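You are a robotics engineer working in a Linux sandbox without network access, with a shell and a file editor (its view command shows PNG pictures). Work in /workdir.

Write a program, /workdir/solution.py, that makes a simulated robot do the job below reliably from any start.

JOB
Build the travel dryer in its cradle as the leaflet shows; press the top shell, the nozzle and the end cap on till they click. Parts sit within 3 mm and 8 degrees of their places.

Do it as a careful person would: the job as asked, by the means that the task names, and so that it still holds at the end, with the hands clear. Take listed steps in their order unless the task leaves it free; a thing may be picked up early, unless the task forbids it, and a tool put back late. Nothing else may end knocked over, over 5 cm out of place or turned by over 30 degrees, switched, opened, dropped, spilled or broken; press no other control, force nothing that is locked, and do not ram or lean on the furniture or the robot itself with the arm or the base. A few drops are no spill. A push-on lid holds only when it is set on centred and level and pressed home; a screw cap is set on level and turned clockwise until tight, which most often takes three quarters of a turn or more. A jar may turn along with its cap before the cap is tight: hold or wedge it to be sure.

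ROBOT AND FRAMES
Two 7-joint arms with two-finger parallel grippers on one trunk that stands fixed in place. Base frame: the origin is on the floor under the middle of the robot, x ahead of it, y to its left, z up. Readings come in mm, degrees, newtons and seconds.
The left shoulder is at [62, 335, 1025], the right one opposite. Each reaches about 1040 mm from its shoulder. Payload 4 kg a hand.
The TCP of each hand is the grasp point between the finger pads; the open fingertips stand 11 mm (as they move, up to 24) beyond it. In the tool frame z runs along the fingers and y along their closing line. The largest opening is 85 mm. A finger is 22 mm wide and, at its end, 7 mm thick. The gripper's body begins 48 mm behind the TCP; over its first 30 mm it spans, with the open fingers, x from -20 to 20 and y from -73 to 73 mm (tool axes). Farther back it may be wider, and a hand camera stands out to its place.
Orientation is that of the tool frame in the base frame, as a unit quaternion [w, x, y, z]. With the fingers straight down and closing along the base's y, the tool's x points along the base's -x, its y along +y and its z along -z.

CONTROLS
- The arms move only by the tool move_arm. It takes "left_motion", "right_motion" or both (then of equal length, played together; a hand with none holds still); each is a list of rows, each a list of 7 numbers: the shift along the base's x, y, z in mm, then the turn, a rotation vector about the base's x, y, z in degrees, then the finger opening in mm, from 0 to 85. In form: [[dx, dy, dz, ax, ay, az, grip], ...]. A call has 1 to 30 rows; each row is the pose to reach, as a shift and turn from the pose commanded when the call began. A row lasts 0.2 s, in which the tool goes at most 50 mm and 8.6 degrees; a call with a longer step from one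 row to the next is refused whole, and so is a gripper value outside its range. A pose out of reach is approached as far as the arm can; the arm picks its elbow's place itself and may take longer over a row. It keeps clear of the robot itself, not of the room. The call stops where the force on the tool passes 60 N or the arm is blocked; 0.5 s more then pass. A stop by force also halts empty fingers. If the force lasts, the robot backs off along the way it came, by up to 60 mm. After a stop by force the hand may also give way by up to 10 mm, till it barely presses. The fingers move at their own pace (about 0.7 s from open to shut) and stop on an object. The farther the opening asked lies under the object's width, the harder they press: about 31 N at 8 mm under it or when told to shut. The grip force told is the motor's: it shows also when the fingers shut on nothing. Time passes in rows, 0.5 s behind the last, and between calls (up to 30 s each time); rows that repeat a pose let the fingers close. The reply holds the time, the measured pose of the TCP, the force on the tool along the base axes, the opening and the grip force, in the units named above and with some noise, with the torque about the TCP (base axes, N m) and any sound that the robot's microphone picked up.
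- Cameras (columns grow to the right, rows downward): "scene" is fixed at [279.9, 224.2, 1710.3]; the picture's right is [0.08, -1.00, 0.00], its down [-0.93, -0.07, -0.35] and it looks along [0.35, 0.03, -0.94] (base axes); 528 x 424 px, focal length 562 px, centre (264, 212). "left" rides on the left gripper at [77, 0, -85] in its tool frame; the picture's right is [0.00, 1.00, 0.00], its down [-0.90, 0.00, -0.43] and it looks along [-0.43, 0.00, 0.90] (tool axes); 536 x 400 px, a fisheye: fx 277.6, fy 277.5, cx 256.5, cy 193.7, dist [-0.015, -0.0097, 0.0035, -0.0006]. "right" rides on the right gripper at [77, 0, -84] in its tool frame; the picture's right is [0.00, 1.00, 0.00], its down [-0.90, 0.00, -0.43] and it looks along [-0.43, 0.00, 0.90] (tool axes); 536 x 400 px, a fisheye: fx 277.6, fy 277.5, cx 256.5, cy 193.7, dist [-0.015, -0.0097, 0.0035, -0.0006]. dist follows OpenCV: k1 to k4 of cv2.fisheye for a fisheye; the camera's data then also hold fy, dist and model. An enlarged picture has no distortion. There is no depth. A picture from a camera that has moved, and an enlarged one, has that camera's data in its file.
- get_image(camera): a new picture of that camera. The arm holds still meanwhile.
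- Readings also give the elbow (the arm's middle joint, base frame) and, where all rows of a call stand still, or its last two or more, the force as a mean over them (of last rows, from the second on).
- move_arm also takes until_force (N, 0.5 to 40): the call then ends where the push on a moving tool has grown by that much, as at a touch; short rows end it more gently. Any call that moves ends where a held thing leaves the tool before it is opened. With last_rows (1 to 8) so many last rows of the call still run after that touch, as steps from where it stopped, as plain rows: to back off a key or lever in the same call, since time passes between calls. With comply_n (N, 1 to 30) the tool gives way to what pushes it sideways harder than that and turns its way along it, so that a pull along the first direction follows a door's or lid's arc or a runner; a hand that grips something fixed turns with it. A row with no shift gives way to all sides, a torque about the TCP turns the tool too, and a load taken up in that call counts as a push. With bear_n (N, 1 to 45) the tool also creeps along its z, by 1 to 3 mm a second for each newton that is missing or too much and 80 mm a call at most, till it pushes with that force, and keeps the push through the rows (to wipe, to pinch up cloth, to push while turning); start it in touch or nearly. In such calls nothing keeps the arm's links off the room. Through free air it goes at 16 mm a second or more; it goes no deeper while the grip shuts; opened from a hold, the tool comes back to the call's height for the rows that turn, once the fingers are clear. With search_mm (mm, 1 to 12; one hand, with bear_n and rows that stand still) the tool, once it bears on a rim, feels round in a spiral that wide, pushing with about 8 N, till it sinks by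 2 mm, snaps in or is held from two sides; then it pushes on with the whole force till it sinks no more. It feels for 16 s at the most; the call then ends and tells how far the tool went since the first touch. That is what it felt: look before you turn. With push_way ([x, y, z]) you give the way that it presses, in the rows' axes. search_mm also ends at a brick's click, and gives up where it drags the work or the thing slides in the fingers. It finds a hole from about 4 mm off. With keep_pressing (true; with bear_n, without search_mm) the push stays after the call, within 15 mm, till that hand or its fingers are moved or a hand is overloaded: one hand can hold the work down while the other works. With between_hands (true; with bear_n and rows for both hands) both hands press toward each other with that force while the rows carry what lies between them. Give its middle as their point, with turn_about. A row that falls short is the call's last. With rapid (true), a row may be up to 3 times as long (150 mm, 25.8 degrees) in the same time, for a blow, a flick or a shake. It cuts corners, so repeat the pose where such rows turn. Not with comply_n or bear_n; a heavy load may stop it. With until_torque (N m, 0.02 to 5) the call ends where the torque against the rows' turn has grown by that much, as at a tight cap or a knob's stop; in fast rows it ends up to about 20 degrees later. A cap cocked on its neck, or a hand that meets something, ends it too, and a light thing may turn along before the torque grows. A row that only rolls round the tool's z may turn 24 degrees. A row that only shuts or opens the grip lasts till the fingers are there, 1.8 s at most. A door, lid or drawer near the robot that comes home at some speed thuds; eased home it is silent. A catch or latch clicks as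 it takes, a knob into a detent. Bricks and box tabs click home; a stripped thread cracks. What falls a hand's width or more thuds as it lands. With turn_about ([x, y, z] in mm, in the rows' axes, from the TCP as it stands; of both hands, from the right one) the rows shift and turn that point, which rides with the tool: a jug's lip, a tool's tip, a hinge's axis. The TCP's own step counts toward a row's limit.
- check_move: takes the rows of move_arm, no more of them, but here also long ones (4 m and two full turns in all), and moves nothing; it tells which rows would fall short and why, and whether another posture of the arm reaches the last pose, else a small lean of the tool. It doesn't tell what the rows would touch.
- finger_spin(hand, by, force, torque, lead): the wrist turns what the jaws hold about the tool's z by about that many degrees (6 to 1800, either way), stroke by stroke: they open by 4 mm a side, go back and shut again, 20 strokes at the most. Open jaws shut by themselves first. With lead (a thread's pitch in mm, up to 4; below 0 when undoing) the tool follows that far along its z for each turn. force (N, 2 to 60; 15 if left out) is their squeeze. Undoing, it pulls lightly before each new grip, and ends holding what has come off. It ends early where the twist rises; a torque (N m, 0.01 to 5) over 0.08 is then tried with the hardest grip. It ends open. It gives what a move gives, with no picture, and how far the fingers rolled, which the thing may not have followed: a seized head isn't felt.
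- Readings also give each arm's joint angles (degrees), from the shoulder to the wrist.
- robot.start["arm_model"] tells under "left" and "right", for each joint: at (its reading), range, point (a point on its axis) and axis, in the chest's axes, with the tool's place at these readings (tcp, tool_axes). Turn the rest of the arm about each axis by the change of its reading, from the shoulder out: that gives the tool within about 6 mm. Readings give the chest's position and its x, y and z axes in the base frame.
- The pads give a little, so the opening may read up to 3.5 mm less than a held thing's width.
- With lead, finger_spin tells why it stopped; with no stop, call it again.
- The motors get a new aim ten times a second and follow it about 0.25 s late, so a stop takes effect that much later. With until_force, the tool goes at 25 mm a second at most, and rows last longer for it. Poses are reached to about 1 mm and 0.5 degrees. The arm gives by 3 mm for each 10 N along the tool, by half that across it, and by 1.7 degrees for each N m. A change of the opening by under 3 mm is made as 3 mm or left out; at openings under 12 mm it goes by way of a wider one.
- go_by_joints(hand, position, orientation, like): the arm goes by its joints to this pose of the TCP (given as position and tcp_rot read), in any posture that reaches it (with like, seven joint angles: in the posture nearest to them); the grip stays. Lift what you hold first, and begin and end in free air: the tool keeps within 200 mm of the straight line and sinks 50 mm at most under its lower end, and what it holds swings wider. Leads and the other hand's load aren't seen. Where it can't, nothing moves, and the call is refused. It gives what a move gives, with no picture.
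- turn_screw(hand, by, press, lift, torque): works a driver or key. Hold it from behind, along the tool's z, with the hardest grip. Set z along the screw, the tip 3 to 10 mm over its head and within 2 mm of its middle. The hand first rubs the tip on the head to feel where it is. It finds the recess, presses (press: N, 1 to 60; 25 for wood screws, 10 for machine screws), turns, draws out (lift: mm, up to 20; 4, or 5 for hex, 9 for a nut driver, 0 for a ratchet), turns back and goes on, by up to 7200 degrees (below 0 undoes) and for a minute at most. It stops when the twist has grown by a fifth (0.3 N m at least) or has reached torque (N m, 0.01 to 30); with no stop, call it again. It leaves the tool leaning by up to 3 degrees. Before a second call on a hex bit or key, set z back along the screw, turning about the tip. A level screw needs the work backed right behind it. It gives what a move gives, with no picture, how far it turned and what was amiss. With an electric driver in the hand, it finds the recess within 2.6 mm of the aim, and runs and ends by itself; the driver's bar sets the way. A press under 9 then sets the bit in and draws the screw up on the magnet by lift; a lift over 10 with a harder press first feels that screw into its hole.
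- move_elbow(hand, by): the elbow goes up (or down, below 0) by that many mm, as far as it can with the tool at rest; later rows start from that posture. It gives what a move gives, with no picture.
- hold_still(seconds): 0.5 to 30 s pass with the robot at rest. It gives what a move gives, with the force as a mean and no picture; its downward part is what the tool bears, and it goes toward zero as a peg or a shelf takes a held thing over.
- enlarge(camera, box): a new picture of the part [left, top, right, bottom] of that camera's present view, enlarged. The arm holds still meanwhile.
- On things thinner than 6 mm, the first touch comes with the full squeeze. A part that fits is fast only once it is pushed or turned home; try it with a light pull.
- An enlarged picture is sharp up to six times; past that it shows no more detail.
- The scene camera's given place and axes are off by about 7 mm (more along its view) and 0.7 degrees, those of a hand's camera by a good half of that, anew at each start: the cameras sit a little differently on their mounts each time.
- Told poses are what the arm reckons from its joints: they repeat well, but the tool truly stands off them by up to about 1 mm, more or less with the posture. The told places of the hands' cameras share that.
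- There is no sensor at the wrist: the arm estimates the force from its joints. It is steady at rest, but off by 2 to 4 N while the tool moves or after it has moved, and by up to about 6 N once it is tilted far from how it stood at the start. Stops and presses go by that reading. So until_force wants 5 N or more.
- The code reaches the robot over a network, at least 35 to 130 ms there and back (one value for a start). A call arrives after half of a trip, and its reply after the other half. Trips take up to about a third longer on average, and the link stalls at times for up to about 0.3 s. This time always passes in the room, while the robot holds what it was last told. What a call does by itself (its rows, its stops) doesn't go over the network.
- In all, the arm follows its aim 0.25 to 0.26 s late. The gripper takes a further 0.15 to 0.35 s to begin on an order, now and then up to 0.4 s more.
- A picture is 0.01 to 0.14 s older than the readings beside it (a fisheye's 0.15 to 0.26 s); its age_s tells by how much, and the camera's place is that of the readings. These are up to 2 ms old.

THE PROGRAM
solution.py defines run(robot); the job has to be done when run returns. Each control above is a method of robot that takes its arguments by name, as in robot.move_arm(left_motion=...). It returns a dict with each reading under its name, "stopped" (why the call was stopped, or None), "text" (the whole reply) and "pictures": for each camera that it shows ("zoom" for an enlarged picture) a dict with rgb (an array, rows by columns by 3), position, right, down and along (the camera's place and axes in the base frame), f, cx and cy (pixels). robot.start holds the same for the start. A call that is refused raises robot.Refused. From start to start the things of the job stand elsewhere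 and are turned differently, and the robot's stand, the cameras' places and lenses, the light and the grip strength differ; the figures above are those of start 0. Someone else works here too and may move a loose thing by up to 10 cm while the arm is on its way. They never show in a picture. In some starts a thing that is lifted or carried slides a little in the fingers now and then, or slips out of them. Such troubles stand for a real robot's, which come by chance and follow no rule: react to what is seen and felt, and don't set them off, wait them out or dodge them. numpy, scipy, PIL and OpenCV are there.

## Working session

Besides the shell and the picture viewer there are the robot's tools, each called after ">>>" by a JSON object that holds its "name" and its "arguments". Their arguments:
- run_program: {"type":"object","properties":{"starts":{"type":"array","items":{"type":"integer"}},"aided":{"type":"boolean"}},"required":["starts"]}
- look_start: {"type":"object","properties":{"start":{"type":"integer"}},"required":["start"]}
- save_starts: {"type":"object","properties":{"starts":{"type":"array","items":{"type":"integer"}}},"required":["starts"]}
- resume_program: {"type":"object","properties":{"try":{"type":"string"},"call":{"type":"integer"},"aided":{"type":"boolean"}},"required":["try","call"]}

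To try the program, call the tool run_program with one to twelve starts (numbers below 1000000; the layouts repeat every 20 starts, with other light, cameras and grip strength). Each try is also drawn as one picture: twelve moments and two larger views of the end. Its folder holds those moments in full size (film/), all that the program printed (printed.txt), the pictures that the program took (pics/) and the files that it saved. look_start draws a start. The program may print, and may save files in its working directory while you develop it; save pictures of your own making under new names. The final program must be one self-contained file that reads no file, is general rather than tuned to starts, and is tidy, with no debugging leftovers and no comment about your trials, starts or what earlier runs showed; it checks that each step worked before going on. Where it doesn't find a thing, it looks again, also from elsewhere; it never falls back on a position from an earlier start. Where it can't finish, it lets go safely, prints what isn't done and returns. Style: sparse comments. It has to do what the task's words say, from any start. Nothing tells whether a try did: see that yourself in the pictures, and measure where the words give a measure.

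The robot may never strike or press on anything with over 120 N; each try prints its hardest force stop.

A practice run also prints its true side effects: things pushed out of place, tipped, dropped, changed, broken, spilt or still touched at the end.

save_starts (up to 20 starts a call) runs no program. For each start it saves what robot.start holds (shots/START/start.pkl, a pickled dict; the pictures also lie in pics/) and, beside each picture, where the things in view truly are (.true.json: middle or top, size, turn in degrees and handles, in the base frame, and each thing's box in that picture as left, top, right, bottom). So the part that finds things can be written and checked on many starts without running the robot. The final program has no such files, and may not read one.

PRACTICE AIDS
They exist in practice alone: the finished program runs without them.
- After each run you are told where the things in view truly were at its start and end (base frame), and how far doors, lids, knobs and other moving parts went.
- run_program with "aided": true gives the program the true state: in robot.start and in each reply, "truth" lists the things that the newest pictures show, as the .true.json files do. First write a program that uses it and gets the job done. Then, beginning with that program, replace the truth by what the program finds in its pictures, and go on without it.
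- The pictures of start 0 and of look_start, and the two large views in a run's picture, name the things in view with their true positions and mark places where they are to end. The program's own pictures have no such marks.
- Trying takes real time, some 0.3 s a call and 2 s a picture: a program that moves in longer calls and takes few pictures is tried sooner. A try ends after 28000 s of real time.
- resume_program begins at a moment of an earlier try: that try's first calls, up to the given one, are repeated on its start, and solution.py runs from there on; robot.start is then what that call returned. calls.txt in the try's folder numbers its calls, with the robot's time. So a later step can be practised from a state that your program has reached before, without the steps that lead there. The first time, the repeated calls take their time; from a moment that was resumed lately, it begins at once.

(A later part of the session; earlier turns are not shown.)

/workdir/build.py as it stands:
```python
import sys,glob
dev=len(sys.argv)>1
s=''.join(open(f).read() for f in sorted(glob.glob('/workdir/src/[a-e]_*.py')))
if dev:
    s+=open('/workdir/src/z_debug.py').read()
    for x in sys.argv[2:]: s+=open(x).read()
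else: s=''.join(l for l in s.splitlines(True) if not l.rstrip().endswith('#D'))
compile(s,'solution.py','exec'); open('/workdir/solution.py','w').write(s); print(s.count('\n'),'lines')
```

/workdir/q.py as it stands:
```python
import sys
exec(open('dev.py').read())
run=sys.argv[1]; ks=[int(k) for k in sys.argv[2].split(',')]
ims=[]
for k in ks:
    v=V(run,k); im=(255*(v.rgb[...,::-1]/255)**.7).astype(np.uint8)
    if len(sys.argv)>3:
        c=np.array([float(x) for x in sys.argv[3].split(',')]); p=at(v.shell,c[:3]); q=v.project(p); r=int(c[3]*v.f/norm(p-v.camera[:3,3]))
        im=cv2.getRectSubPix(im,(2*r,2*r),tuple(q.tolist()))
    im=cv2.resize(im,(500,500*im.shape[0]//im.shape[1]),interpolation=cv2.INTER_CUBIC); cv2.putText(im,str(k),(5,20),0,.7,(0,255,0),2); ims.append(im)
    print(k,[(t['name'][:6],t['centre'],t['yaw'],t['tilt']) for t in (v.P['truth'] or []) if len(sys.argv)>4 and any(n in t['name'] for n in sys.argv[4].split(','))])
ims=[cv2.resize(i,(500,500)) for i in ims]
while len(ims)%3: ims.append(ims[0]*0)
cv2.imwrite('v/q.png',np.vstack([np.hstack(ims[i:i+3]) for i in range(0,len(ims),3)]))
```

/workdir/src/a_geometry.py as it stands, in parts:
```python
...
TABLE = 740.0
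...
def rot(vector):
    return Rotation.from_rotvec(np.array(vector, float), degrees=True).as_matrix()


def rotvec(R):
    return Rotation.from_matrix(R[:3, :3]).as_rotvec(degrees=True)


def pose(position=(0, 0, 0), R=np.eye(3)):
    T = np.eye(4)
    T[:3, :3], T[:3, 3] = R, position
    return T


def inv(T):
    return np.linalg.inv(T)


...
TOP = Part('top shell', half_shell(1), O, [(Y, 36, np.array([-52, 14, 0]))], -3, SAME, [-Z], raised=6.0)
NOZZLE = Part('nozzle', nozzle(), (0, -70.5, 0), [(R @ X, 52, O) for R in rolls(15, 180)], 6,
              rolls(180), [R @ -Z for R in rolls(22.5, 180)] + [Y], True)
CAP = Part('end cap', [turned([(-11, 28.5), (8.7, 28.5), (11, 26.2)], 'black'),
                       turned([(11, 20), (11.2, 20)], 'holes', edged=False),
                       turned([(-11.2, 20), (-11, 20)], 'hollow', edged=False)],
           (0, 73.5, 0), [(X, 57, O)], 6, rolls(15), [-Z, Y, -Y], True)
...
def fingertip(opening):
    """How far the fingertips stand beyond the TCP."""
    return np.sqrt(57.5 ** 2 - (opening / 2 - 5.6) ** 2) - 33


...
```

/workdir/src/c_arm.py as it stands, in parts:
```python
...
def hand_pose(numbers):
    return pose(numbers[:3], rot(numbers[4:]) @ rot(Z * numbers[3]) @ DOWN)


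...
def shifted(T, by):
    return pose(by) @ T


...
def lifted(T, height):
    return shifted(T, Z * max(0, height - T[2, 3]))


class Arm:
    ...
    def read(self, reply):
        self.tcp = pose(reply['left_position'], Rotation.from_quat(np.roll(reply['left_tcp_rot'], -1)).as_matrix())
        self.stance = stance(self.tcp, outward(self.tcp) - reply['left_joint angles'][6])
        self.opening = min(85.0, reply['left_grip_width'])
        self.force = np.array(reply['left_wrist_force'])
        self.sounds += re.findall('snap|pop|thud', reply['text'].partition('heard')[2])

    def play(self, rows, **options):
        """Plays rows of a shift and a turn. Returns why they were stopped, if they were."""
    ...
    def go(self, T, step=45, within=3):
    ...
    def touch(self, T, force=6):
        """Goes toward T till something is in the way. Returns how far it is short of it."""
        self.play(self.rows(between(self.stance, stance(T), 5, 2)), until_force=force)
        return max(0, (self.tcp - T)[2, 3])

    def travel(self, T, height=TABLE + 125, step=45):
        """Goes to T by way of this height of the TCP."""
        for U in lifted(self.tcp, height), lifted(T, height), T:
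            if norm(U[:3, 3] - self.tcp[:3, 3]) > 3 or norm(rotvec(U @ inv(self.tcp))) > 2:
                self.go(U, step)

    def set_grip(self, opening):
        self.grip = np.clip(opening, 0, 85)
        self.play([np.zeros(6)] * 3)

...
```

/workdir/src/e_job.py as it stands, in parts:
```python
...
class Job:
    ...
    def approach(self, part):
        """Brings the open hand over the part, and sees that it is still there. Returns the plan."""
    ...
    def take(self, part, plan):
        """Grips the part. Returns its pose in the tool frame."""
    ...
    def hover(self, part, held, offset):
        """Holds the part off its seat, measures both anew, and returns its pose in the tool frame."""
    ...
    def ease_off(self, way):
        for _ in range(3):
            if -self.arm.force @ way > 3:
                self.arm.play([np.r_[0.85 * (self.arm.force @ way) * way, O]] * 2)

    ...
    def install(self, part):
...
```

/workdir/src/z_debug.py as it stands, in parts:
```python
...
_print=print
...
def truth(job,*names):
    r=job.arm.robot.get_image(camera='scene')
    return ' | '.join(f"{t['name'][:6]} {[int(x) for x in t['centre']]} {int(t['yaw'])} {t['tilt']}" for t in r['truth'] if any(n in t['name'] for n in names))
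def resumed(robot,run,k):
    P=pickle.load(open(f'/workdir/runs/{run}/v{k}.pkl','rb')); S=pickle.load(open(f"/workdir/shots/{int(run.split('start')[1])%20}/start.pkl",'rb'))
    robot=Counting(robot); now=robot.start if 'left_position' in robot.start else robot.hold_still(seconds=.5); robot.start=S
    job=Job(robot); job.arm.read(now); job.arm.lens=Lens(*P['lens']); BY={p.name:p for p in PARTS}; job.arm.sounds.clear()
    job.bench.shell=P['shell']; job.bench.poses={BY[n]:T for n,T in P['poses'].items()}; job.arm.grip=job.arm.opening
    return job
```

```bash
cd /workdir && python3 q.py 035_start0 1,3,5,2,4,6; grep -E "  !|PRINT|(nozzle|end cap) (enter|push|check)" runs/035_start0/log.txt | cut -d' ' -f4- | cut -c1-110
```

```text
1 []
3 []
5 []
2 []
4 []
6 []
  ! None : snap [702.8 308.2 823.5 0.00] 0.00 
nozzle enter 0 0 8.9 [0.30 -5.2 -0.60]
nozzle push 5.4 [0.90 -6.2 -1.6] [-0.40 -0.08 0.25] []
nozzle push 4.4 [4.0 -7.9 -1.2] [-0.89 -0.24 0.73] []
nozzle push 3.1 [2.7 -11.0 -2.3] [-1.1 -0.41 1.5] []
nozzle push 1.7 [5.7 -14.0 -1.2] [-1.1 -0.57 1.8] []
  ! None : snap [747.1 226.8 805.4 -87.4] 52.4 
nozzle push -2.5 [7.7 -13.1 0.50] [-1.3 -0.65 2.4] [snap]
nozzle check 0.78 0.90 [-0.58 -1.6 -2.2] [-2.6 2.3 1.1] T[743.2 221.8 783.1][-2.6 2.3 1.2]
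end cap enter 0 0 4.9 [-0.40 0.40 -1.7]
end cap push 1.2 [0.10 -1.2 -1.6] [-0.89 0.08 0.17] []
end cap push 0.50 [-0.10 3.3 -2.0] [-1.1 0.08 0.25] []
end cap push 0.32 [0.80 8.4 -1.6] [-1.4 -0.08 0.49] []
end cap push -0.18 [1.1 13.2 -2.6] [-1.8 -0.16 0.33] []
end cap push -0.42 [1.0 15.2 -0.80] [-1.9 0.16 0.65] []
end cap push -0.63 [-1.5 18.2 1.7] [-2.4 -0.00 0.65] []
end cap push -0.68 [0.00 22.3 1.3] [-2.2 -0.08 0.82] []
end cap push -0.60 [0.20 24.2 0.00] [-1.1 -0.24 0.82] []
  ! None : snap [743.0 366.0 799.2 92.2] 57.6 
end cap push -1.4 [2.5 23.0 -0.10] [-1.1 -0.24 2.0] [snap]
end cap check 0.70 0.79 [-0.09 -2.0 -2.3] [0.56 1.6 0.09] T[743.3 365.5 783.0][0.56 1.6 0.24]
PRINT end cap: it does not sit in its place; trying again
end cap enter 0 0 5.6 [-0.50 2.2 2.7]
end cap push 0.67 [-0.30 0.50 -1.6] [-0.08 -0.41 0.33] []
end cap push -0.87 [-0.10 2.9 -3.4] [-0.24 -0.89 0.49] []
end cap push -2.7 [-1.4 3.5 -2.2] [-0.57 -0.89 0.49] []
end cap push -3.3 [-1.0 7.8 -1.8] [-1.1 -0.81 0.33] []
end cap push -4.2 [-1.3 12.7 -1.2] [-1.6 -0.81 0.01] []
end cap push -4.5 [-1.5 16.6 -1.2] [-1.7 -0.57 0.33] []
end cap push -5.8 [2.7 18.0 -1.4] [-1.7 -0.57 0.82] []
end cap push -9.6 [0.50 20.2 1.5] [-2.1 -1.6 0.17] []
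end cap push -11.3 [1.5 21.1 2.0] [-1.9 -1.7 0.33] []
end cap push -12.5 [2.3 20.7 1.9] [-3.5 -1.9 0.25] []
end cap push -14.2 [4.5 22.4 2.5] [-3.5 -2.0 0.25] []
end cap push -16.5 [6.4 20.3 1.6] [-2.2 -2.2 -0.24] []
end cap push -17.0 [8.1 22.9 1.8] [-2.0 -2.4 -0.24] []
end cap push -18.1 [6.1 22.1 1.7] [-3.3 -2.4 -0.16] []
end cap push -19.3 [8.2 22.0 3.2] [-3.5 -2.4 -1.2] []
end cap push -20.0 [9.1 21.4 3.1] [-2.2 -2.2 -1.6] []
  ! stopped in row 1 (left hand): the held thing left the tool; the commanded pose is now the measured one  [7
PRINT end cap: it slipped from the fingers; trying again
end cap enter 0 0 5.0 [-1.2 -0.20 1.8]
end cap push 1.5 [-0.80 1.4 -1.8] [-0.57 0.08 -0.07] []
end cap push -2.2 [-1.2 1.1 -2.6] [-0.81 -0.65 0.01] []
end cap push -3.3 [-3.2 4.4 -2.9] [-1.1 -0.41 0.17] []
end cap push -3.4 [-3.3 7.4 -3.2] [-1.1 -0.49 0.01] []
end cap push -8.7 [-1.1 3.5 -1.4] [-2.4 -0.33 0.01] []
end cap push -19.1 [-0.90 -0.30 -1.6] [-3.2 -0.41 0.17] []
end cap push -21.5 [-4.3 3.5 0.20] [-3.2 -0.33 0.25] []
end cap push -26.4 [-0.70 1.5 -0.80] [-3.5 -0.41 -0.07] []
end cap push -28.1 [-1.9 3.4 0.30] [-3.5 -0.41 0.17] []
end cap push -28.2 [-2.7 7.2 1.5] [-3.3 -0.41 0.17] []
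end cap push -28.4 [-1.6 9.5 0.90] [-3.0 -0.41 0.25] []
end cap push -28.9 [-4.2 13.1 1.6] [-2.8 -0.41 0.82] []
end cap push -49.5 [-2.1 -1.2 -1.1] [-4.1 -0.49 -0.24] []
end cap push -48.9 [-3.0 1.8 2.5] [-3.9 -0.49 -0.07] []
end cap push -50.3 [-1.3 4.1 1.0] [-3.7 -0.49 0.17] []
end cap push -56.8 [-4.3 3.6 2.0] [-3.6 -0.49 0.17] []
end cap push -58.3 [-2.7 3.4 -0.10] [-3.5 -0.57 0.25] []
end cap push -63.9 [-2.8 3.1 1.7] [-3.6 -0.57 0.17] []
end cap push -65.7 [-2.1 6.1 4.3] [-3.5 -0.57 0.25] []
end cap push -72.7 [-3.8 4.5 4.6] [-3.5 -0.57 0.17] []
end cap push -74.0 [-4.2 6.8 4.8] [-3.4 -0.49 0.25] []
end cap push -77.1 [-2.0 6.3 3.4] [-3.2 -0.49 0.25] []
PRINT end cap: it does not click; trying again
end cap enter 0 0 4.2 [-1.0 2.1 3.2]
end cap push -0.69 [-2.1 0.50 2.5] [-0.41 -0.08 0.33] []
end cap push -2.5 [-5.5 2.9 2.0] [-0.49 -0.65 0.33] []
end cap push -3.3 [-3.1 6.2 2.4] [-0.73 -0.89 0.49] []
end cap push -4.5 [-4.3 9.1 2.8] [-1.1 -0.97 0.82] []
end cap push -5.2 [-4.0 11.6 1.9] [-1.9 -0.73 0.49] []
end cap push -5.4 [-1.2 15.7 1.3] [-2.1 -0.65 0.49] []
end cap push -5.8 [-1.7 19.8 1.0] [-2.0 -0.41 0.33] []
end cap push -7.8 [-0.20 20.7 1.5] [-1.9 -0.57 1.1] []
end cap push -8.0 [0.20 24.1 0.60] [-1.9 -0.65 1.1] []
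end cap push -8.3 [-1.9 23.5 1.7] [-3.2 -0.81 0.98] []
end cap push -8.6 [-1.3 24.5 2.2] [-3.2 -0.90 0.49] []
end cap push -8.6 [-1.8 25.4 0.90] [-1.9 -0.81 0.33] []
end cap push -8.8 [-2.8 24.9 3.0] [-1.9 -1.1 0.82] []
end cap push -9.2 [-3.5 23.4 2.7] [-3.2 -1.1 0.74] []
end cap push -9.5 [-2.6 24.8 2.5] [-3.2 -0.90 0.25] []
end cap push -9.5 [-0.60 22.8 3.2] [-2.3 -0.89 0.01] []
end cap push -9.5 [-1.6 22.5 2.7] [-2.2 -0.73 0.17] []
end cap push -9.7 [-2.9 24.0 3.2] [-2.9 -0.81 0.33] []
end cap push -9.9 [-3.7 22.2 1.7] [-3.2 -0.81 0.17] []
end cap push -9.9 [-1.6 22.2 2.7] [-2.1 -0.81 0.01] []
end cap push -10.0 [-2.2 22.7 1.6] [-1.9 -0.73 0.17] []
end cap push -10.2 [-3.1 22.8 0.70] [-3.2 -0.81 0.33] []
  ! None : pop [742.3 373.2 797.4 90.9] 56.8 
PRINT end cap: it does not click; trying again
end cap enter 0 0 4.8 [-3.7 1.1 -2.4]
end cap push 0.18 [-2.3 1.5 -0.60] [-0.16 -0.00 0.17] []
end cap push -4.5 [-4.8 1.6 -1.4] [-0.81 0.16 0.25] []
end cap push -8.9 [-2.4 2.8 -1.2] [-1.1 -0.00 0.33] []
end cap push -12.7 [-2.5 3.7 -1.7] [-1.9 -0.08 0.17] []
end cap push -17.7 [-1.4 -0.80 -2.1] [-2.5 -0.08 0.25] []
end cap push -21.8 [-3.3 1.6 -1.9] [-3.3 -0.25 0.25] []
end cap push -25.3 [-3.0 1.2 -1.7] [-3.4 -0.17 0.25] []
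end cap push -28.7 [-2.4 2.3 -2.6] [-3.3 -0.25 0.25] []
end cap push -33.0 [-6.1 2.8 -1.1] [-3.4 -0.17 0.01] []
end cap push -37.3 [-5.8 0.90 -1.1] [-3.4 -0.17 0.01] []
end cap push -41.7 [-5.6 2.8 -1.2] [-3.4 -0.17 0.01] []
end cap push -45.3 [-6.4 1.6 -0.40] [-3.4 -0.17 0.17] []
end cap push -48.9 [-4.9 3.1 -0.20] [-3.4 -0.17 0.17] []
end cap push -52.9 [-6.4 2.0 0.50] [-3.4 -0.17 0.17] []
end cap push -57.6 [-5.8 3.3 -0.50] [-3.4 -0.17 0.17] []
end cap push -61.3 [-6.6 0.50 -0.40] [-3.3 -0.09 0.25] []
end cap push -66.1 [-7.5 1.5 -1.6] [-3.3 -0.09 0.25] []
end cap push -68.6 [-6.8 5.9 2.0] [-3.3 -0.09 0.33] []
end cap push -73.1 [-7.1 3.4 -0.80] [-3.3 -0.09 0.33] []
end cap push -77.2 [-6.3 0.00 0.70] [-3.3 -0.09 0.33] []
end cap push -81.1 [-4.3 3.1 0.10] [-3.3 -0.09 0.41] []
end cap push -84.5 [-8.9 4.5 1.1] [-3.2 -0.09 0.49] []
PRINT end cap: it does not click; trying again
end cap enter 0 0 4.6 [-0.80 0.90 -1.1]
end cap push 1.2 [-0.40 1.3 -2.7] [-0.24 -0.08 -0.16] []
end cap push -2.9 [-1.8 2.7 -1.9] [-0.97 -0.16 -0.32] []
end cap push -3.7 [1.4 5.2 0.10] [-1.3 -0.00 -0.48] []
end cap push -12.1 [-1.3 -0.30 -2.0] [-2.3 -0.08 0.01] []
end cap push -15.8 [-0.80 1.9 -2.4] [-2.8 -0.08 0.01] []
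end cap push -20.3 [-3.2 1.4 -1.4] [-3.3 -0.25 0.01] []
end cap push -24.4 [0.10 1.1 -2.8] [-3.2 -0.09 0.01] []
end cap push -26.5 [-0.40 5.0 -0.80] [-3.1 -0.00 0.01] []
end cap push -29.7 [0.30 0.90 -1.3] [-3.3 -0.25 0.17] []
end cap push -34.4 [-0.80 5.5 -2.1] [-3.2 -0.09 0.01] []
end cap push -39.8 [0.00 3.2 -2.4] [-3.2 -0.09 0.17] []
end cap push -44.4 [-1.5 1.2 -0.30] [-3.3 -0.25 0.01] []
end cap push -48.7 [-0.70 0.50 0.20] [-3.3 -0.25 0.01] []
end cap push -51.0 [-0.50 1.2 -0.30] [-3.3 -0.09 0.01] []
end cap push -55.4 [1.7 -0.20 -0.60] [-3.3 -0.25 0.17] []
end cap push -58.1 [-1.7 2.0 1.2] [-3.2 -0.25 0.01] []
end cap push -63.6 [-1.7 1.9 0.60] [-3.3 -0.25 0.01] []
end cap push -65.0 [-4.3 3.3 0.90] [-3.2 -0.09 0.17] []
end cap push -71.5 [-1.8 2.1 1.3] [-3.3 -0.25 0.01] []
end cap push -72.5 [-1.9 3.8 2.4] [-3.1 -0.17 0.01] []
end cap push -75.4 [-2.4 4.5 1.7] [-3.1 -0.17 0.17] []
end cap push -82.6 [-2.3 1.6 1.5] [-3.2 -0.17 0.01] []
PRINT end cap: it does not click; trying again
PRINT end cap: its pose is not clear; trying again
```

View /workdir/v/q.png

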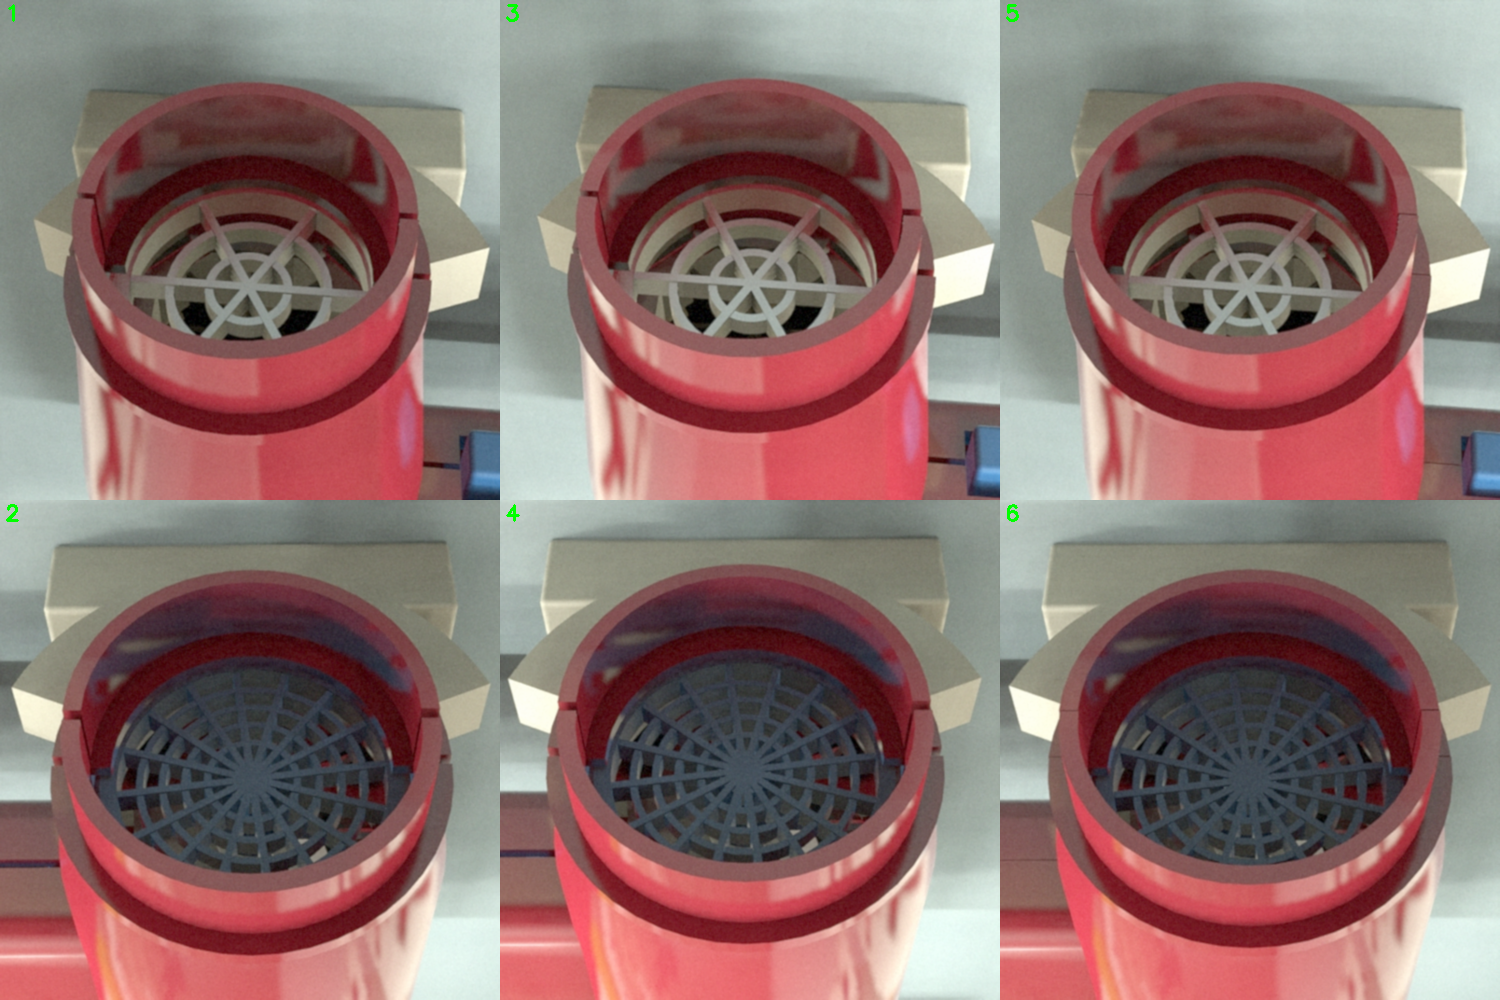

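```bash
cd /workdir && cat > x2.py <<'E'

def run(robot):
    job=resumed(robot,'026_start0',57); arm=job.arm; b=job.bench; b.poses[TOP]=b.shell
    for x,y,w,h in (0,-73.5,46,-90),(0,74.5,51,-90),(-125.5,14,36,0):
        hand=b.shell@hand_pose(np.r_[x,y,fingertip(w)-6,h,O])
        arm.grip=w+8; arm.travel(shifted(hand,15*Z),TABLE+110); arm.touch(hand); arm.set_grip(w-4); arm.set_grip(w+8)
    hand = b.shell @ hand_pose(np.r_[-40,14, 14 + fingertip(0), 0, O])
    arm.go(lifted(arm.tcp,TABLE+110)); arm.grip = 0
    arm.travel(shifted(hand, 12 * Z),TABLE+110); arm.touch(shifted(hand, -3 * Z))
    arm.play([np.zeros(6)] * 10, bear_n=28, comply_n=2); _print(arm.sounds)
    arm.go(shifted(hand, 45 * Z), 15)
    job.check=lambda part: None
    job.install(NOZZLE)
    part=CAP; held=job.take(part,job.approach(part)); job.hover(part,held,24*Y)
    seat=b.seat(part); way=-Y
    gap=lambda: (seat - arm.tcp @ held)[:3, 3] @ way
    for p,yw in (0,0),(-1.5,0),(-3,0),(1.5,0),(0,1.5),(0,-1.5),(-1.5,1.5):
        hand=seat@pose(R=rot([p,0,yw]))@inv(held)
        arm.go(shifted(hand,-18*way)); arm.go(shifted(hand,-17*way)); arm.go(shifted(hand,-2*way),4,np.inf); arm.sounds.clear(); log=[]
        for k in range(13):
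            arm.play([np.r_[3*way,O]]); log.append(f'{gap():.1f}/{arm.force[1]:.0f}')
            if arm.sounds or arm.force[1]>27: break
        _print(p,yw,' '.join(log),arm.sounds,rotvec(arm.tcp@held@inv(seat)).round(1),arm.force); job.ease_off(way)
        for k in range(12):
            f=arm.force[1]; arm.play([np.r_[-3*way,O]])
            if gap()>9: break
        _print('    pulled',f,arm.sounds,round(gap()),truth(job,'shell'))
        if gap()<9: break
E
python3 build.py dev x2.py
```

```text
1377 lines
```

>>> {"name": "resume_program", "arguments": {"try": "026_start0", "call": 501, "aided": true}}

```text
start 0: the program ran to its end; ended at 924 s after 284 calls; force stops 0; side effects: td end is still touched; picture: runs/036_start0/film.png
truly, at the start (base frame, mm): heater middle [750.0, 412.0, 760.0], turned -168.0 degrees; fan motor middle [773.0, 499.0, 760.0], turned -85.0 degrees; mouth grille middle [682.0, 420.0, 761.0], turned 0.0 degrees; intake screen middle [682.0, 500.0, 764.0], turned 0.0 degrees; cold shot button middle [608.0, -9.0, 750.0], turned -133.0 degrees; switch block middle [567.0, 216.0, 750.0], turned 95.0 degrees; capacitor middle [568.0, 270.0, 750.0], turned -33.0 degrees; cord inlet middle [803.0, 296.0, 750.0], turned 40.0 degrees; top shell middle [713.0, 110.0, 763.0], turned -100.0 degrees; slim nozzle middle [596.0, 410.0, 766.0], turned 90.0 degrees; end cap middle [595.0, 511.0, 769.0], turned 180.0 degrees; new fan middle [668.0, -53.0, 752.0], turned -90.0 degrees; filter cap middle [728.0, -188.0, 884.0], turned -25.0 degrees; blow-dryer body middle [749.0, -142.0, 813.0], turned -25.0 degrees
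truly, at the end (base frame, mm): heater middle [742.0, 271.0, 786.0], turned -79.0 degrees; fan motor middle [742.0, 318.0, 786.0], turned -81.0 degrees; mouth grille middle [742.0, 239.0, 787.0], turned -2.0 degrees; intake screen middle [743.0, 347.0, 786.0], turned -5.0 degrees; cold shot button middle [699.0, 300.0, 785.0], turned -90.0 degrees; switch block middle [670.0, 300.0, 785.0], turned -91.0 degrees; capacitor middle [641.0, 306.0, 785.0], turned -90.0 degrees; cord inlet middle [617.0, 307.0, 785.0], turned -90.0 degrees; top shell middle [762.0, 228.0, 749.0], turned 81.0 degrees; slim nozzle middle [742.0, 206.0, 786.0], turned 116.0 degrees; end cap middle [743.0, 396.0, 786.0], turned 166.0 degrees; bottom shell middle [690.0, 292.0, 771.0], turned -90.0 degrees; travel dryer leaflet middle [933.0, 301.0, 873.0], turned -90.0 degrees; little funnel middle [703.0, -416.0, 762.0], turned -90.0 degrees
[]
712s nozzle: it does not click; trying again
0 0 0.5/0 0.3/4 0.3/7 -0.2/10 -0.4/13 -0.6/16 -1.2/19 ['snap'] [0.8 0.3 0.5] [ 0.7 18.9 -0.8]
    pulled -19.7 ['snap', 'pop'] 25 top sh [758, 227, 749] 81 173 | bottom [690, 292, 772] -90 1
-1.5 0 1.5/4 1.0/7 0.7/8 0.5/10 0.3/13 -0.2/15 -0.4/18 -1.1/22 ['snap'] [-0.1  0.2  0.3] [-0.1 21.7 -1.1]
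    pulled -20.5 ['snap', 'pop'] 29 top sh [759, 227, 749] 81 173 | bottom [690, 292, 772] -90 1
-3 0 1.9/4 1.3/6 0.8/8 0.6/11 0.3/14 0.0/16 -0.2/19 -1.3/21 ['snap'] [-1.5 -0.2  0.3] [ 1.5 20.8  0.8]
    pulled -19.1 ['snap', 'pop'] 26 top sh [760, 227, 749] 81 173 | bottom [690, 292, 772] -90 1
1.5 0 1.9/6 1.5/8 1.2/10 0.2/12 -0.1/15 -0.2/18 -0.7/19 ['snap'] [ 2.3 -0.3  0.5] [-2.6 19.3  2. ]
    pulled -18.6 ['snap', 'pop'] 23 top sh [760, 227, 749] 81 173 | bottom [690, 293, 772] -90 1
0 1.5 1.6/5 1.3/7 0.8/9 0.7/11 0.4/14 -0.0/16 -0.3/19 -1.4/19 ['snap'] [ 1.4 -0.2  0.8] [-0.3 18.9 -1.1]
    pulled -19.7 ['snap', 'pop'] 24 top sh [761, 228, 749] 81 173 | bottom [690, 292, 771] -91 1
0 -1.5 0.7/5 0.8/7 0.8/10 0.7/13 0.6/16 0.1/19 -0.7/21 ['snap'] [ 1.6  0.  -0.6] [ 1.5 21.1 -0.1]
    pulled -18.2 ['snap', 'pop'] 24 top sh [761, 228, 749] 81 173 | bottom [690, 293, 771] -90 1
-1.5 1.5 2.7/6 1.1/6 0.7/8 0.3/11 0.1/13 -0.1/16 -0.5/19 -1.3/21 ['snap'] [-0.   0.2  0.7] [-0.9 21.2 -0.1]
    pulled -17.7 ['snap', 'pop'] 30 top sh [762, 228, 749] 81 173 | bottom [690, 292, 771] -90 1
```

```bash
cd /workdir && python3 - <<'E'
s=open('x2.py').read()
s=s.replace("    arm.play([np.zeros(6)] * 10, bear_n=28, comply_n=2); _print(arm.sounds)\n","    for f in 30,40:\n        if not arm.sounds: arm.play([np.zeros(6)] * 10, bear_n=f, comply_n=2); _print(arm.sounds,arm.force,(arm.tcp-hand)[:3,3])\n")
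s=s.replace("(0,0),(-1.5,0),(-3,0),(1.5,0),(0,1.5),(0,-1.5),(-1.5,1.5)","(0,0),(-1.5,0),(-3,0),(1.5,0),(0,1.5),(0,-1.5)")
open('x2.py','w').write(s)
E
python3 build.py dev x2.py
```

```text
1378 lines
```

>>> {"name": "resume_program", "arguments": {"try": "026_start0", "call": 501, "aided": true}}

```text
start 0: the program ran to its end; ended at 826 s after 189 calls; force stops 0; side effects: td end is still touched; picture: runs/037_start0/film.png
truly, at the start (base frame, mm): heater middle [750.0, 412.0, 760.0], turned -168.0 degrees; fan motor middle [773.0, 499.0, 760.0], turned -85.0 degrees; mouth grille middle [682.0, 420.0, 761.0], turned 0.0 degrees; intake screen middle [682.0, 500.0, 764.0], turned 0.0 degrees; cold shot button middle [608.0, -9.0, 750.0], turned -133.0 degrees; switch block middle [567.0, 216.0, 750.0], turned 95.0 degrees; capacitor middle [568.0, 270.0, 750.0], turned -33.0 degrees; cord inlet middle [803.0, 296.0, 750.0], turned 40.0 degrees; top shell middle [713.0, 110.0, 763.0], turned -100.0 degrees; slim nozzle middle [596.0, 410.0, 766.0], turned 90.0 degrees; end cap middle [595.0, 511.0, 769.0], turned 180.0 degrees; new fan middle [668.0, -53.0, 752.0], turned -90.0 degrees; filter cap middle [728.0, -188.0, 884.0], turned -25.0 degrees; blow-dryer body middle [749.0, -142.0, 813.0], turned -25.0 degrees
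truly, at the end (base frame, mm): intake screen middle [743.0, 348.0, 786.0], turned 1.0 degrees; cold shot button middle [700.0, 301.0, 785.0], turned -90.0 degrees; switch block middle [671.0, 301.0, 785.0], turned -90.0 degrees; top shell middle [690.0, 290.0, 801.0], turned -90.0 degrees; slim nozzle middle [743.0, 201.0, 781.0], turned 91.0 degrees; end cap middle [743.0, 379.0, 786.0], turned 164.0 degrees; bottom shell middle [690.0, 293.0, 771.0], turned -90.0 degrees; travel dryer leaflet middle [933.0, 301.0, 873.0], turned -90.0 degrees; new fan middle [668.0, -53.0, 752.0], turned -90.0 degrees; little funnel middle [703.0, -416.0, 762.0], turned -90.0 degrees
['snap'] [-1.5 -0.4 29.3] [0.37031286 0.23774785 0.17332234]
0 0 0.6/2 0.4/4 0.1/6 -0.4/9 -0.6/12 -0.7/15 -0.8/17 -1.8/20 ['snap'] [ 1.3 -0.5  0.3] [ 3.  20.1 -1.5]
    pulled -19.2 ['snap', 'pop'] 23 top sh [690, 293, 801] -90 0 | bottom [690, 293, 771] -90 0
-1.5 0 1.2/4 0.7/7 0.3/9 0.2/11 0.0/14 -0.5/16 -0.9/18 -1.7/20 ['snap'] [0.1 0.1 0.2] [ 0.5 20.5  1.1]
    pulled -18.3 ['snap', 'pop'] 27 top sh [690, 293, 801] -90 0 | bottom [690, 293, 771] -90 0
-3 0 1.4/3 1.3/5 1.1/8 0.4/10 0.1/13 -0.4/16 -0.6/18 -1.5/21 ['snap'] [-1.4 -0.1  0.2] [ 0.5 21.4  0.9]
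    pulled -17.8 ['snap', 'pop'] 22 top sh [690, 293, 801] -90 0 | bottom [690, 293, 771] -90 0
1.5 0 9.0/9 8.6/13 7.8/15 7.4/18 -0.3/14 ['pop'] [2.6 0.2 0.5] [ 1.  14.  -1.4]
    pulled 2.0 ['pop'] 11 top sh [690, 287, 801] -90 0 | bottom [690, 292, 771] -90 0
0 1.5 1.3/1 1.2/4 0.7/7 0.2/9 0.0/12 -0.8/17 -0.9/20 -1.0/22 -1.1/24 -1.2/27 [] [ 2.  -0.1  1.8] [ 2.  27.3 -1.1]
    pulled -0.3 [] 11 top sh [690, 288, 801] -90 0 | bottom [690, 293, 771] -90 0
0 -1.5 0.4/2 -0.3/6 -0.8/7 -1.1/10 -1.2/13 -1.5/15 -1.7/18 -2.1/20 ['snap'] [ 1.9 -0.3 -0.5] [ 2.3 20.2 -3.3]
    pulled -0.2 ['snap', 'pop'] 11 top sh [690, 290, 801] -90 0 | bottom [690, 293, 771] -90 0
```

```bash
cd /workdir && grep -E "heater|fan motor" runs/026_start1/log.txt | grep -v plans | cut -c1-200 | head -40; echo; grep -E "fan motor" runs/026_start2/log.txt | grep -v plans | cut -c1-200; echo;  grep -E "capacitor" runs/026_start5/log.txt | grep -v plans | cut -c1-200; echo; grep -E "switch" runs/026_start3/log.txt | grep -v plans | cut -c1-200
```

```text
18s c10 p4 fan motor survey 0.78 T[795.0 468.0 760.0][-0.00 -0.00 34.4]
18s c10 p4 heater survey 0.71 T[756.4 403.1 760.0][-0.00 -0.00 21.0]
84s c52 p12 heater take [756.4 403.1 783.7 -69.0 -0.00 -0.00 0.00] put [743.9 222.0 809.0 -90.0 0.00 -0.00 0.00] 40 True
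89s c55 p13 heater identify [0.63] T[756.5 401.7 760.0][-0.00 -0.00 21.4]
89s c56 p13 heater take [756.5 401.7 783.7 -68.6 -0.00 -0.00 0.00] put [743.9 222.0 809.0 90.0 0.00 -0.00 0.00] 40 True
94s c59 p13 heater grip 40.0 [-0.53 -0.01 -0.43]
94s c60 p14 heater in hand 0.80 [-0.67 -0.07 0.00] [0.00 -0.38 0.00] T[756.4 402.4 760.0][0.01 0.87 -158.6]
99s c62 p14 PRINT heater: it slipped from the fingers; trying again
111s c70 p17 heater identify [0.83 0.35] T[739.8 456.4 760.0][-0.00 -0.00 69.0]
111s c71 p17 heater take [739.8 456.4 783.7 -21.0 -0.00 -0.00 0.00] put [743.9 222.0 809.0 90.0 0.00 -0.00 0.00] 40 True
117s c74 p18 heater identify [0.64] T[740.5 454.7 760.0][-0.00 -0.00 69.1]
117s c75 p18 heater take [740.5 454.7 783.7 -20.9 -0.00 -0.00 0.00] put [743.9 222.0 809.0 -90.0 0.00 -0.00 0.00] 40 True
122s c78 p18 heater grip 40.0 [-0.46 0.31 0.07]
122s c79 p19 heater in hand 0.80 [-0.42 -0.02 0.00] [0.00 -0.36 0.00] T[740.0 454.6 760.0][0.06 0.13 69.1]
126s c81 p19 PRINT heater: it slipped from the fingers; trying again
138s c89 p22 heater identify [0.74 0.34 0.32] T[705.5 408.0 760.0][-0.00 -0.00 28.9]
138s c90 p22 heater take [705.5 408.0 783.7 118.9 -0.00 -0.00 0.00] put [743.9 222.0 809.0 90.0 0.00 -0.00 0.00] 40 True
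144s c93 p23 heater identify [0.61 0.42 0.31] T[704.5 407.8 760.0][-0.00 -0.00 28.9]
144s c94 p23 heater take [704.5 407.8 783.7 118.9 -0.00 -0.00 0.00] put [743.9 222.0 809.0 90.0 0.00 -0.00 0.00] 40 True
152s c99 p23 heater grip 40.0 [0.03 0.50 0.17]
152s c100 p24 heater in hand 0.79 [-0.43 -0.04 0.00] [-0.00 -0.40 -0.00] T[705.1 407.7 760.0][-0.39 -0.27 29.2]
156s c104 p25 heater in hand 0.81 [-0.20 -0.10 0.00] [0.00 -0.35 0.00] T[743.1 221.7 814.9][-0.67 -0.16 0.08]
161s c108 p25 heater short [0.90 0 0] [-0.01 0.19 0.40] [-2.0 0.30 5.0]
164s c111 p26 heater check 0.69 0.90 [0.22 0.40 0.29] [1.2 0.48 0.16] T[743.5 222.3 785.6][1.2 0.48 -0.08]
164s c112 p26 fan motor take [792.5 471.6 776.1 124.4 -12.4 -8.5 0.00] put [737.1 456.4 776.1 120.0 -13.0 -7.5 0.00] 40 False
169s c116 p27 fan motor identify [0.78 0.78 0.78] T[793.7 469.3 760.0][-0.00 0.00 33.5]
169s c117 p27 fan motor take [791.4 472.9 776.1 123.5 -12.5 -8.3 0.00] put [737.1 456.4 776.1 120.0 -13.0 -7.5 0.00] 40 False
176s c122 p27 fan motor grip 40.0 [0.37 0.07 -0.20]
176s c123 p28 fan motor in hand 0.84 [0.82 0.09 0.00] [0.00 -0.14 -0.00] T[793.4 470.1 759.8][-0.10 0.11 33.9]
187s c133 p28 fan motor take [739.2 452.7 783.7 120.0 0.00 -0.00 0.00] put [743.4 260.6 809.0 89.8 0.00 -0.00 0.00] 40 True
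191s c137 p29 fan motor identify [0.69] T[738.0 453.0 760.0][0.00 -0.00 30.1]
191s c138 p29 fan motor take [738.0 453.0 783.7 120.1 0.00 -0.00 0.00] put [743.4 260.6 809.0 89.8 0.00 -0.00 0.00] 40 True
197s c142 p29 fan motor grip 40.0 [-0.36 0.36 -0.13]
197s c143 p30 fan motor in hand 0.81 [-0.51 -0.42 0.00] [0.00 -0.01 0.00] T[738.1 452.5 760.0][-0.42 0.08 29.6]
202s c147 p31 fan motor in hand 0.74 [0.30 -0.40 0.00] [0.00 -4.9 0.00] T[743.0 260.4 815.6][-4.9 0.18 -0.40]
205s c149 p31 fan motor short [2.0 0 0] [0.25 1.3 1.5] [-0.50 0.60 4.2]
210s c153 p32 fan motor check 0.60 0.81 [0.29 -0.45 -0.25] [1.7 -0.30 -0.03] T[743.4 260.4 785.0][1.7 -0.30 -0.34]

21s c10 p4 fan motor survey 0.65 T[826.8 472.5 760.0][-0.00 -0.00 4.0]
121s c76 p16 fan motor take [821.8 480.4 776.3 4.0 1.1 -15.0 0.00] put [734.3 476.1 776.3 -0.00 0.00 -15.0 0.00] 38.5 False
127s c80 p17 fan motor identify [0.78 0.77 0.33] T[826.8 473.3 760.0][-0.00 -0.00 5.3]
127s c81 p17 fan motor take [821.7 481.1 776.3 5.3 1.4 -14.9 0.00] put [734.3 476.1 776.3 -0.00 0.00 -15.0 0.00] 38.5 False
136s c86 p17 fan motor grip 38.5 [-0.57 -0.04 0.25]
136s c87 p18 fan motor in hand 0.84 [-0.02 -0.09 0.00] [0.00 0.16 0.00] T[826.7 473.5 760.0][0.27 0.01 5.0]
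139s c89 p18 PRINT fan motor: it slipped from the fingers; trying again
152s c97 p21 fan motor identify [0.68 0.68 0.68] T[741.9 468.1 760.0][0.00 0.00 -0.24]
152s c98 p21 fan motor take [741.9 468.1 783.7 89.8 0.00 0.00 -0.00] put [743.5 260.8 809.0 90.0 0.00 -0.00 0.00] 40 True
157s c101 p22 fan motor identify [0.69 0.69] T[741.7 470.2 760.0][-0.00 -0.00 -0.48]
157s c102 p22 fan motor take [741.7 470.2 783.7 89.5 -0.00 -0.00 0.00] put [743.5 260.8 809.0 90.0 0.00 -0.00 0.00] 40 True
166s c107 p22 fan motor grip 40.0 [-0.45 -0.15 -0.03]
166s c108 p23 fan motor in hand 0.83 [0.24 -0.35 0.00] [0.00 -0.04 0.00] T[741.2 470.5 760.0][-0.36 0.00 -0.32]
171s c112 p24 fan motor in hand 0.76 [0.50 -0.30 0.00] [0.00 4.2 0.00] T[743.0 262.0 815.1][4.5 -0.17 -0.16]
176s c116 p24 fan motor short [0.80 0 0] [0.11 1.4 0.30] [-0.20 -0.50 2.2]
179s c119 p25 fan motor check 0.56 0.69 [0.91 2.3 3.4] [0.21 0.73 -0.54] T[744.2 263.6 788.7][0.21 0.73 -0.55]
179s c119 p25 PRINT fan motor: it does not sit in its place; trying again
182s c122 p25 fan motor take [744.5 263.5 812.3 89.5 0.21 0.73 -0.00] put [743.3 261.3 809.0 90.0 0.00 -0.00 0.00] 40 True
182s c123 p26 fan motor identify [0.76] T[743.6 263.4 788.7][0.21 0.73 -0.77]
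182s c124 p26 fan motor take [743.9 263.3 812.3 89.2 0.21 0.73 -0.00] put [743.3 261.3 809.0 90.0 0.00 -0.00 0.00] 40 True
190s c129 p26 fan motor grip 40.0 [0.19 0.11 -0.37]
190s c130 p27 fan motor in hand 0.74 [1.5 -0.88 0.00] [-0.00 -0.09 0.00] T[742.8 264.9 788.7][-0.01 0.89 -0.65]
192s c133 p28 fan motor in hand 0.67 [0.95 -0.66 0.00] [-0.00 -1.2 0.00] T[741.8 262.8 815.4][-1.2 -0.24 -0.16]
197s c137 p28 fan motor short [11.2 0 0] [0.33 -0.05 10.7] [-1.1 -0.40 2.0]
200s c140 p28 fan motor short [11.2 -1 0] [-0.77 0.05 10.7] [-0.80 0.00 1.5]
207s c145 p28 fan motor short [4.2 0 1.2] [-0.07 1.9 3.7] [-0.10 1.0 1.8]
212s c150 p28 fan motor short [11.6 0 -1.2] [0.63 -0.95 11.1] [0.10 1.2 2.2]
218s c155 p28 fan motor short [4.2 1 0] [0.33 1.0 3.7] [-2.2 2.6 3.6]
224s c159 p28 fan motor short [4.2 -1.2 1.2] [-0.77 1.6 3.7] [-1.3 0.80 2.6]
227s c162 p28 fan motor short [11.2 -1.2 -1.2] [-0.37 -1.5 10.7] [-1.1 0.80 1.1]
230s c165 p28 fan motor short [10.7 1.2 1.2] [0.13 1.4 10.2] [-2.0 0.60 -0.40]
235s c169 p28 fan motor short [11.3 1.2 -1.2] [0.63 -0.85 10.8] [-2.9 -0.30 1.8]
241s c174 p28 fan motor short [4.1 -2.2 0] [-1.2 1.5 3.6] [2.1 1.1 1.6]
247s c179 p28 fan motor short [4.1 0 2.4] [0.03 2.0 3.6] [-0.50 -0.40 2.6]
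253s c184 p28 fan motor short [11.4 0 -2.4] [0.13 -2.9 10.9] [-1.0 0.10 1.7]
258s c189 p28 fan motor short [11.6 2.2 0] [1.2 -0.15 11.1] [-1.9 0.30 1.9]
269s c198 p29 fan motor check 0.71 0.83 [-0.40 0.08 0.39] [3.5 -0.40 1.1] T[742.8 261.4 785.7][3.5 -0.40 1.1]

21s c10 p4 capacitor survey 0.77 T[590.4 98.6 750.5][0.00 0.00 32.9]
349s c275 p37 capacitor take [590.4 98.6 776.7 32.9 0.00 0.00 -0.00] put [642.1 406.7 810.6 -0.15 0.00 -0.00 0.00] 22 True
354s c279 p38 capacitor identify [0.93 0.90 0.45] T[590.9 100.2 750.5][-0.00 0.00 41.2]
354s c280 p38 capacitor take [590.9 100.2 776.7 41.2 -0.00 0.00 0.00] put [642.1 406.7 810.6 -0.15 0.00 -0.00 0.00] 22 True
360s c284 p38 capacitor grip 21.8 [0.19 -0.27 -0.25]
360s c285 p39 capacitor in hand 0.91 [0.19 0.06 0.00] [-0.00 -0.46 0.00] T[590.9 100.5 750.5][-0.17 0.56 41.4]
364s c287 p39 PRINT capacitor: it slipped from the fingers; trying again
375s c295 p42 capacitor identify [0.96 0.96 0.82] T[602.0 178.3 750.5][0.00 0.00 26.0]
375s c296 p42 capacitor take [602.0 178.3 776.7 26.0 0.00 0.00 -0.00] put [642.1 406.7 810.6 -0.15 0.00 -0.00 0.00] 22 True
380s c299 p43 capacitor identify [0.91 0.36] T[602.1 179.2 750.5][0.00 0.00 25.9]
380s c300 p43 capacitor take [602.1 179.2 776.7 25.9 0.00 0.00 -0.00] put [642.1 406.7 810.6 -0.15 0.00 -0.00 0.00] 22 True
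388s c305 p43 capacitor grip 21.8 [0.98 0.62 -0.55]
388s c306 p44 capacitor in hand 0.85 [-0.03 0.01 0.00] [-0.00 -0.77 0.00] T[602.4 178.7 750.5][-0.17 0.76 25.8]
393s c310 p45 capacitor in hand 0.89 [-0.13 0.06 -0.00] [-0.00 -1.9 -0.00] T[641.9 406.7 804.7][0.00 1.8 -0.23]
396s c312 p45 capacitor short [1.2 0 0] [0.17 -0.12 0.70] [-0.70 -1.7 2.1]
399s c315 p46 capacitor check 0.76 0.76 [2.7 0.26 5.0] [1.9 -2.5 -0.35] T[644.8 407.0 789.4][1.9 -2.5 -0.50]
399s c315 p46 PRINT capacitor: it does not sit in its place; trying again
402s c318 p46 capacitor take [643.6 406.2 815.6 -0.50 1.8 -2.5 0.00] put [642.1 406.8 810.6 -0.15 0.00 -0.00 0.00] 22 True
403s c320 p47 capacitor identify [0.89] T[644.7 406.1 789.4][1.8 -2.6 -1.6]
403s c321 p47 capacitor take [643.5 405.2 815.6 -1.6 1.8 -2.6 0.00] put [642.1 406.8 810.6 -0.15 0.00 -0.00 0.00] 22 True
408s c324 p47 capacitor grip 22.6 [-0.44 0.15 0.23]
408s c325 p48 capacitor in hand 0.89 [0.69 -0.83 0.00] [-0.00 0.04 -0.00] T[645.4 406.6 789.5][1.6 -2.8 -1.6]
412s c329 p49 capacitor in hand 0.84 [-0.43 0.06 0.00] [0.00 -6.5 -0.00] T[640.9 406.3 804.2][0.02 6.9 -0.34]
416s c333 p49 capacitor short [13.2 0 0] [-0.10 0.72 12.7] [-0.60 -1.4 -0.40]
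419s c336 p49 capacitor short [13.3 -1 0] [-0.30 -0.38 12.8] [-0.30 -1.1 0.00]
422s c339 p49 capacitor short [13.3 0 1.2] [0.10 1.1 12.8] [-0.10 -2.6 -0.20]
426s c343 p49 capacitor short [13.2 0 -1.2] [-0.00 -1.1 12.7] [-0.40 -1.4 0.80]
429s c346 p49 capacitor short [13.4 1 0] [1.3 0.32 12.9] [-0.50 -1.7 0.70]
432s c349 p49 capacitor short [13.5 -1.2 1.2] [-0.80 1.1 13.0] [-0.40 -1.6 1.2]
438s c354 p49 capacitor short [13.4 -1.2 -1.2] [-1.8 -1.3 12.9] [0.30 -1.6 -0.10]
443s c359 p49 capacitor short [13.3 1.2 1.2] [1.2 1.4 12.8] [-0.50 -1.6 -0.30]
447s c363 p49 capacitor short [13.2 1.2 -1.2] [1.4 -1.3 12.7] [0.80 -1.7 -0.40]
452s c368 p49 capacitor short [13.3 -2.2 0] [-2.1 -0.98 12.8] [0.00 -0.80 -0.20]
455s c371 p49 capacitor short [13.4 0 2.4] [-0.30 2.5 12.9] [-0.70 -0.10 -0.10]
460s c376 p49 capacitor short [13.1 0 -2.4] [0.40 -2.1 12.6] [-0.90 0.40 0.90]
463s c379 p49 capacitor short [5.2 2.2 0] [3.4 0.12 4.7] [0.80 -0.80 1.6]
472s c388 p50 capacitor check 0.78 0.78 [0.82 0.09 2.0] [-1.3 -1.7 1.2] T[642.6 406.7 786.4][-1.3 -1.7 1.1]

20s c10 p4 switch block survey 0.66 T[567.9 172.3 750.5][-0.00 -0.00 150.1]
188s c142 p21 switch block survey 0.64 T[567.8 172.2 750.5][-0.00 -0.00 150.0]
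280s c189 p29 switch block take [567.8 172.2 774.9 60.0 0.00 -0.00 0.00] put [671.7 307.7 808.8 -90.1 0.00 -0.00 0.00] 34 True
284s c193 p30 switch block identify [0.85 0.40 0.36] T[566.4 173.7 750.5][-0.00 -0.00 150.1]
284s c194 p30 switch block take [566.4 173.7 774.9 60.1 0.00 -0.00 0.00] put [671.7 307.7 808.8 -90.1 0.00 -0.00 0.00] 34 True
290s c197 p30 switch block grip 24.7 [0.53 0.07 0.36]
292s c198 p30 PRINT switch block: the grip has the wrong width; trying again
294s c201 p30 switch block take [566.4 173.7 774.9 60.1 0.00 -0.00 0.00] put [671.7 307.7 808.8 -90.1 0.00 -0.00 0.00] 34 True
295s c203 p31 switch block identify [0.01] T[566.4 172.6 750.5][-0.00 -0.00 158.8]
305s c208 p33 switch block identify [0.01] T[565.4 175.3 750.5][-0.00 -0.00 152.7]
317s c214 p36 switch block identify [0.86 0.43 0.38] T[594.1 77.5 750.5][-0.00 -0.00 149.7]
317s c215 p36 switch block take [594.1 77.5 774.9 59.7 0.00 -0.00 0.00] put [671.7 307.7 808.8 -90.1 0.00 -0.00 0.00] 34 True
324s c218 p37 switch block identify [0.86 0.41 0.38] T[594.0 77.5 750.5][-0.00 -0.00 149.7]
324s c219 p37 switch block take [594.0 77.5 774.9 59.7 0.00 -0.00 0.00] put [671.7 307.7 808.8 -90.1 0.00 -0.00 0.00] 34 True
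332s c224 p37 switch block grip 34.1 [-0.36 0.66 -0.44]
332s c225 p38 switch block in hand 0.79 [-0.27 0.16 0.00] [0.00 -0.12 -0.00] T[594.6 76.9 750.5][0.04 0.15 149.3]
339s c229 p39 switch block in hand 0.81 [-0.32 0.13 0.00] [0.00 2.8 -0.00] T[671.9 307.5 804.3][-2.8 0.24 0.09]
344s c233 p39 switch block short [0.90 0 0] [0.04 0.08 0.40] [0.30 -0.90 1.4]
347s c236 p40 switch block check 0.93 0.94 [-0.08 -0.45 1.4] [0.77 0.28 -0.00] T[671.1 306.6 785.8][0.77 0.28 0.27]
```

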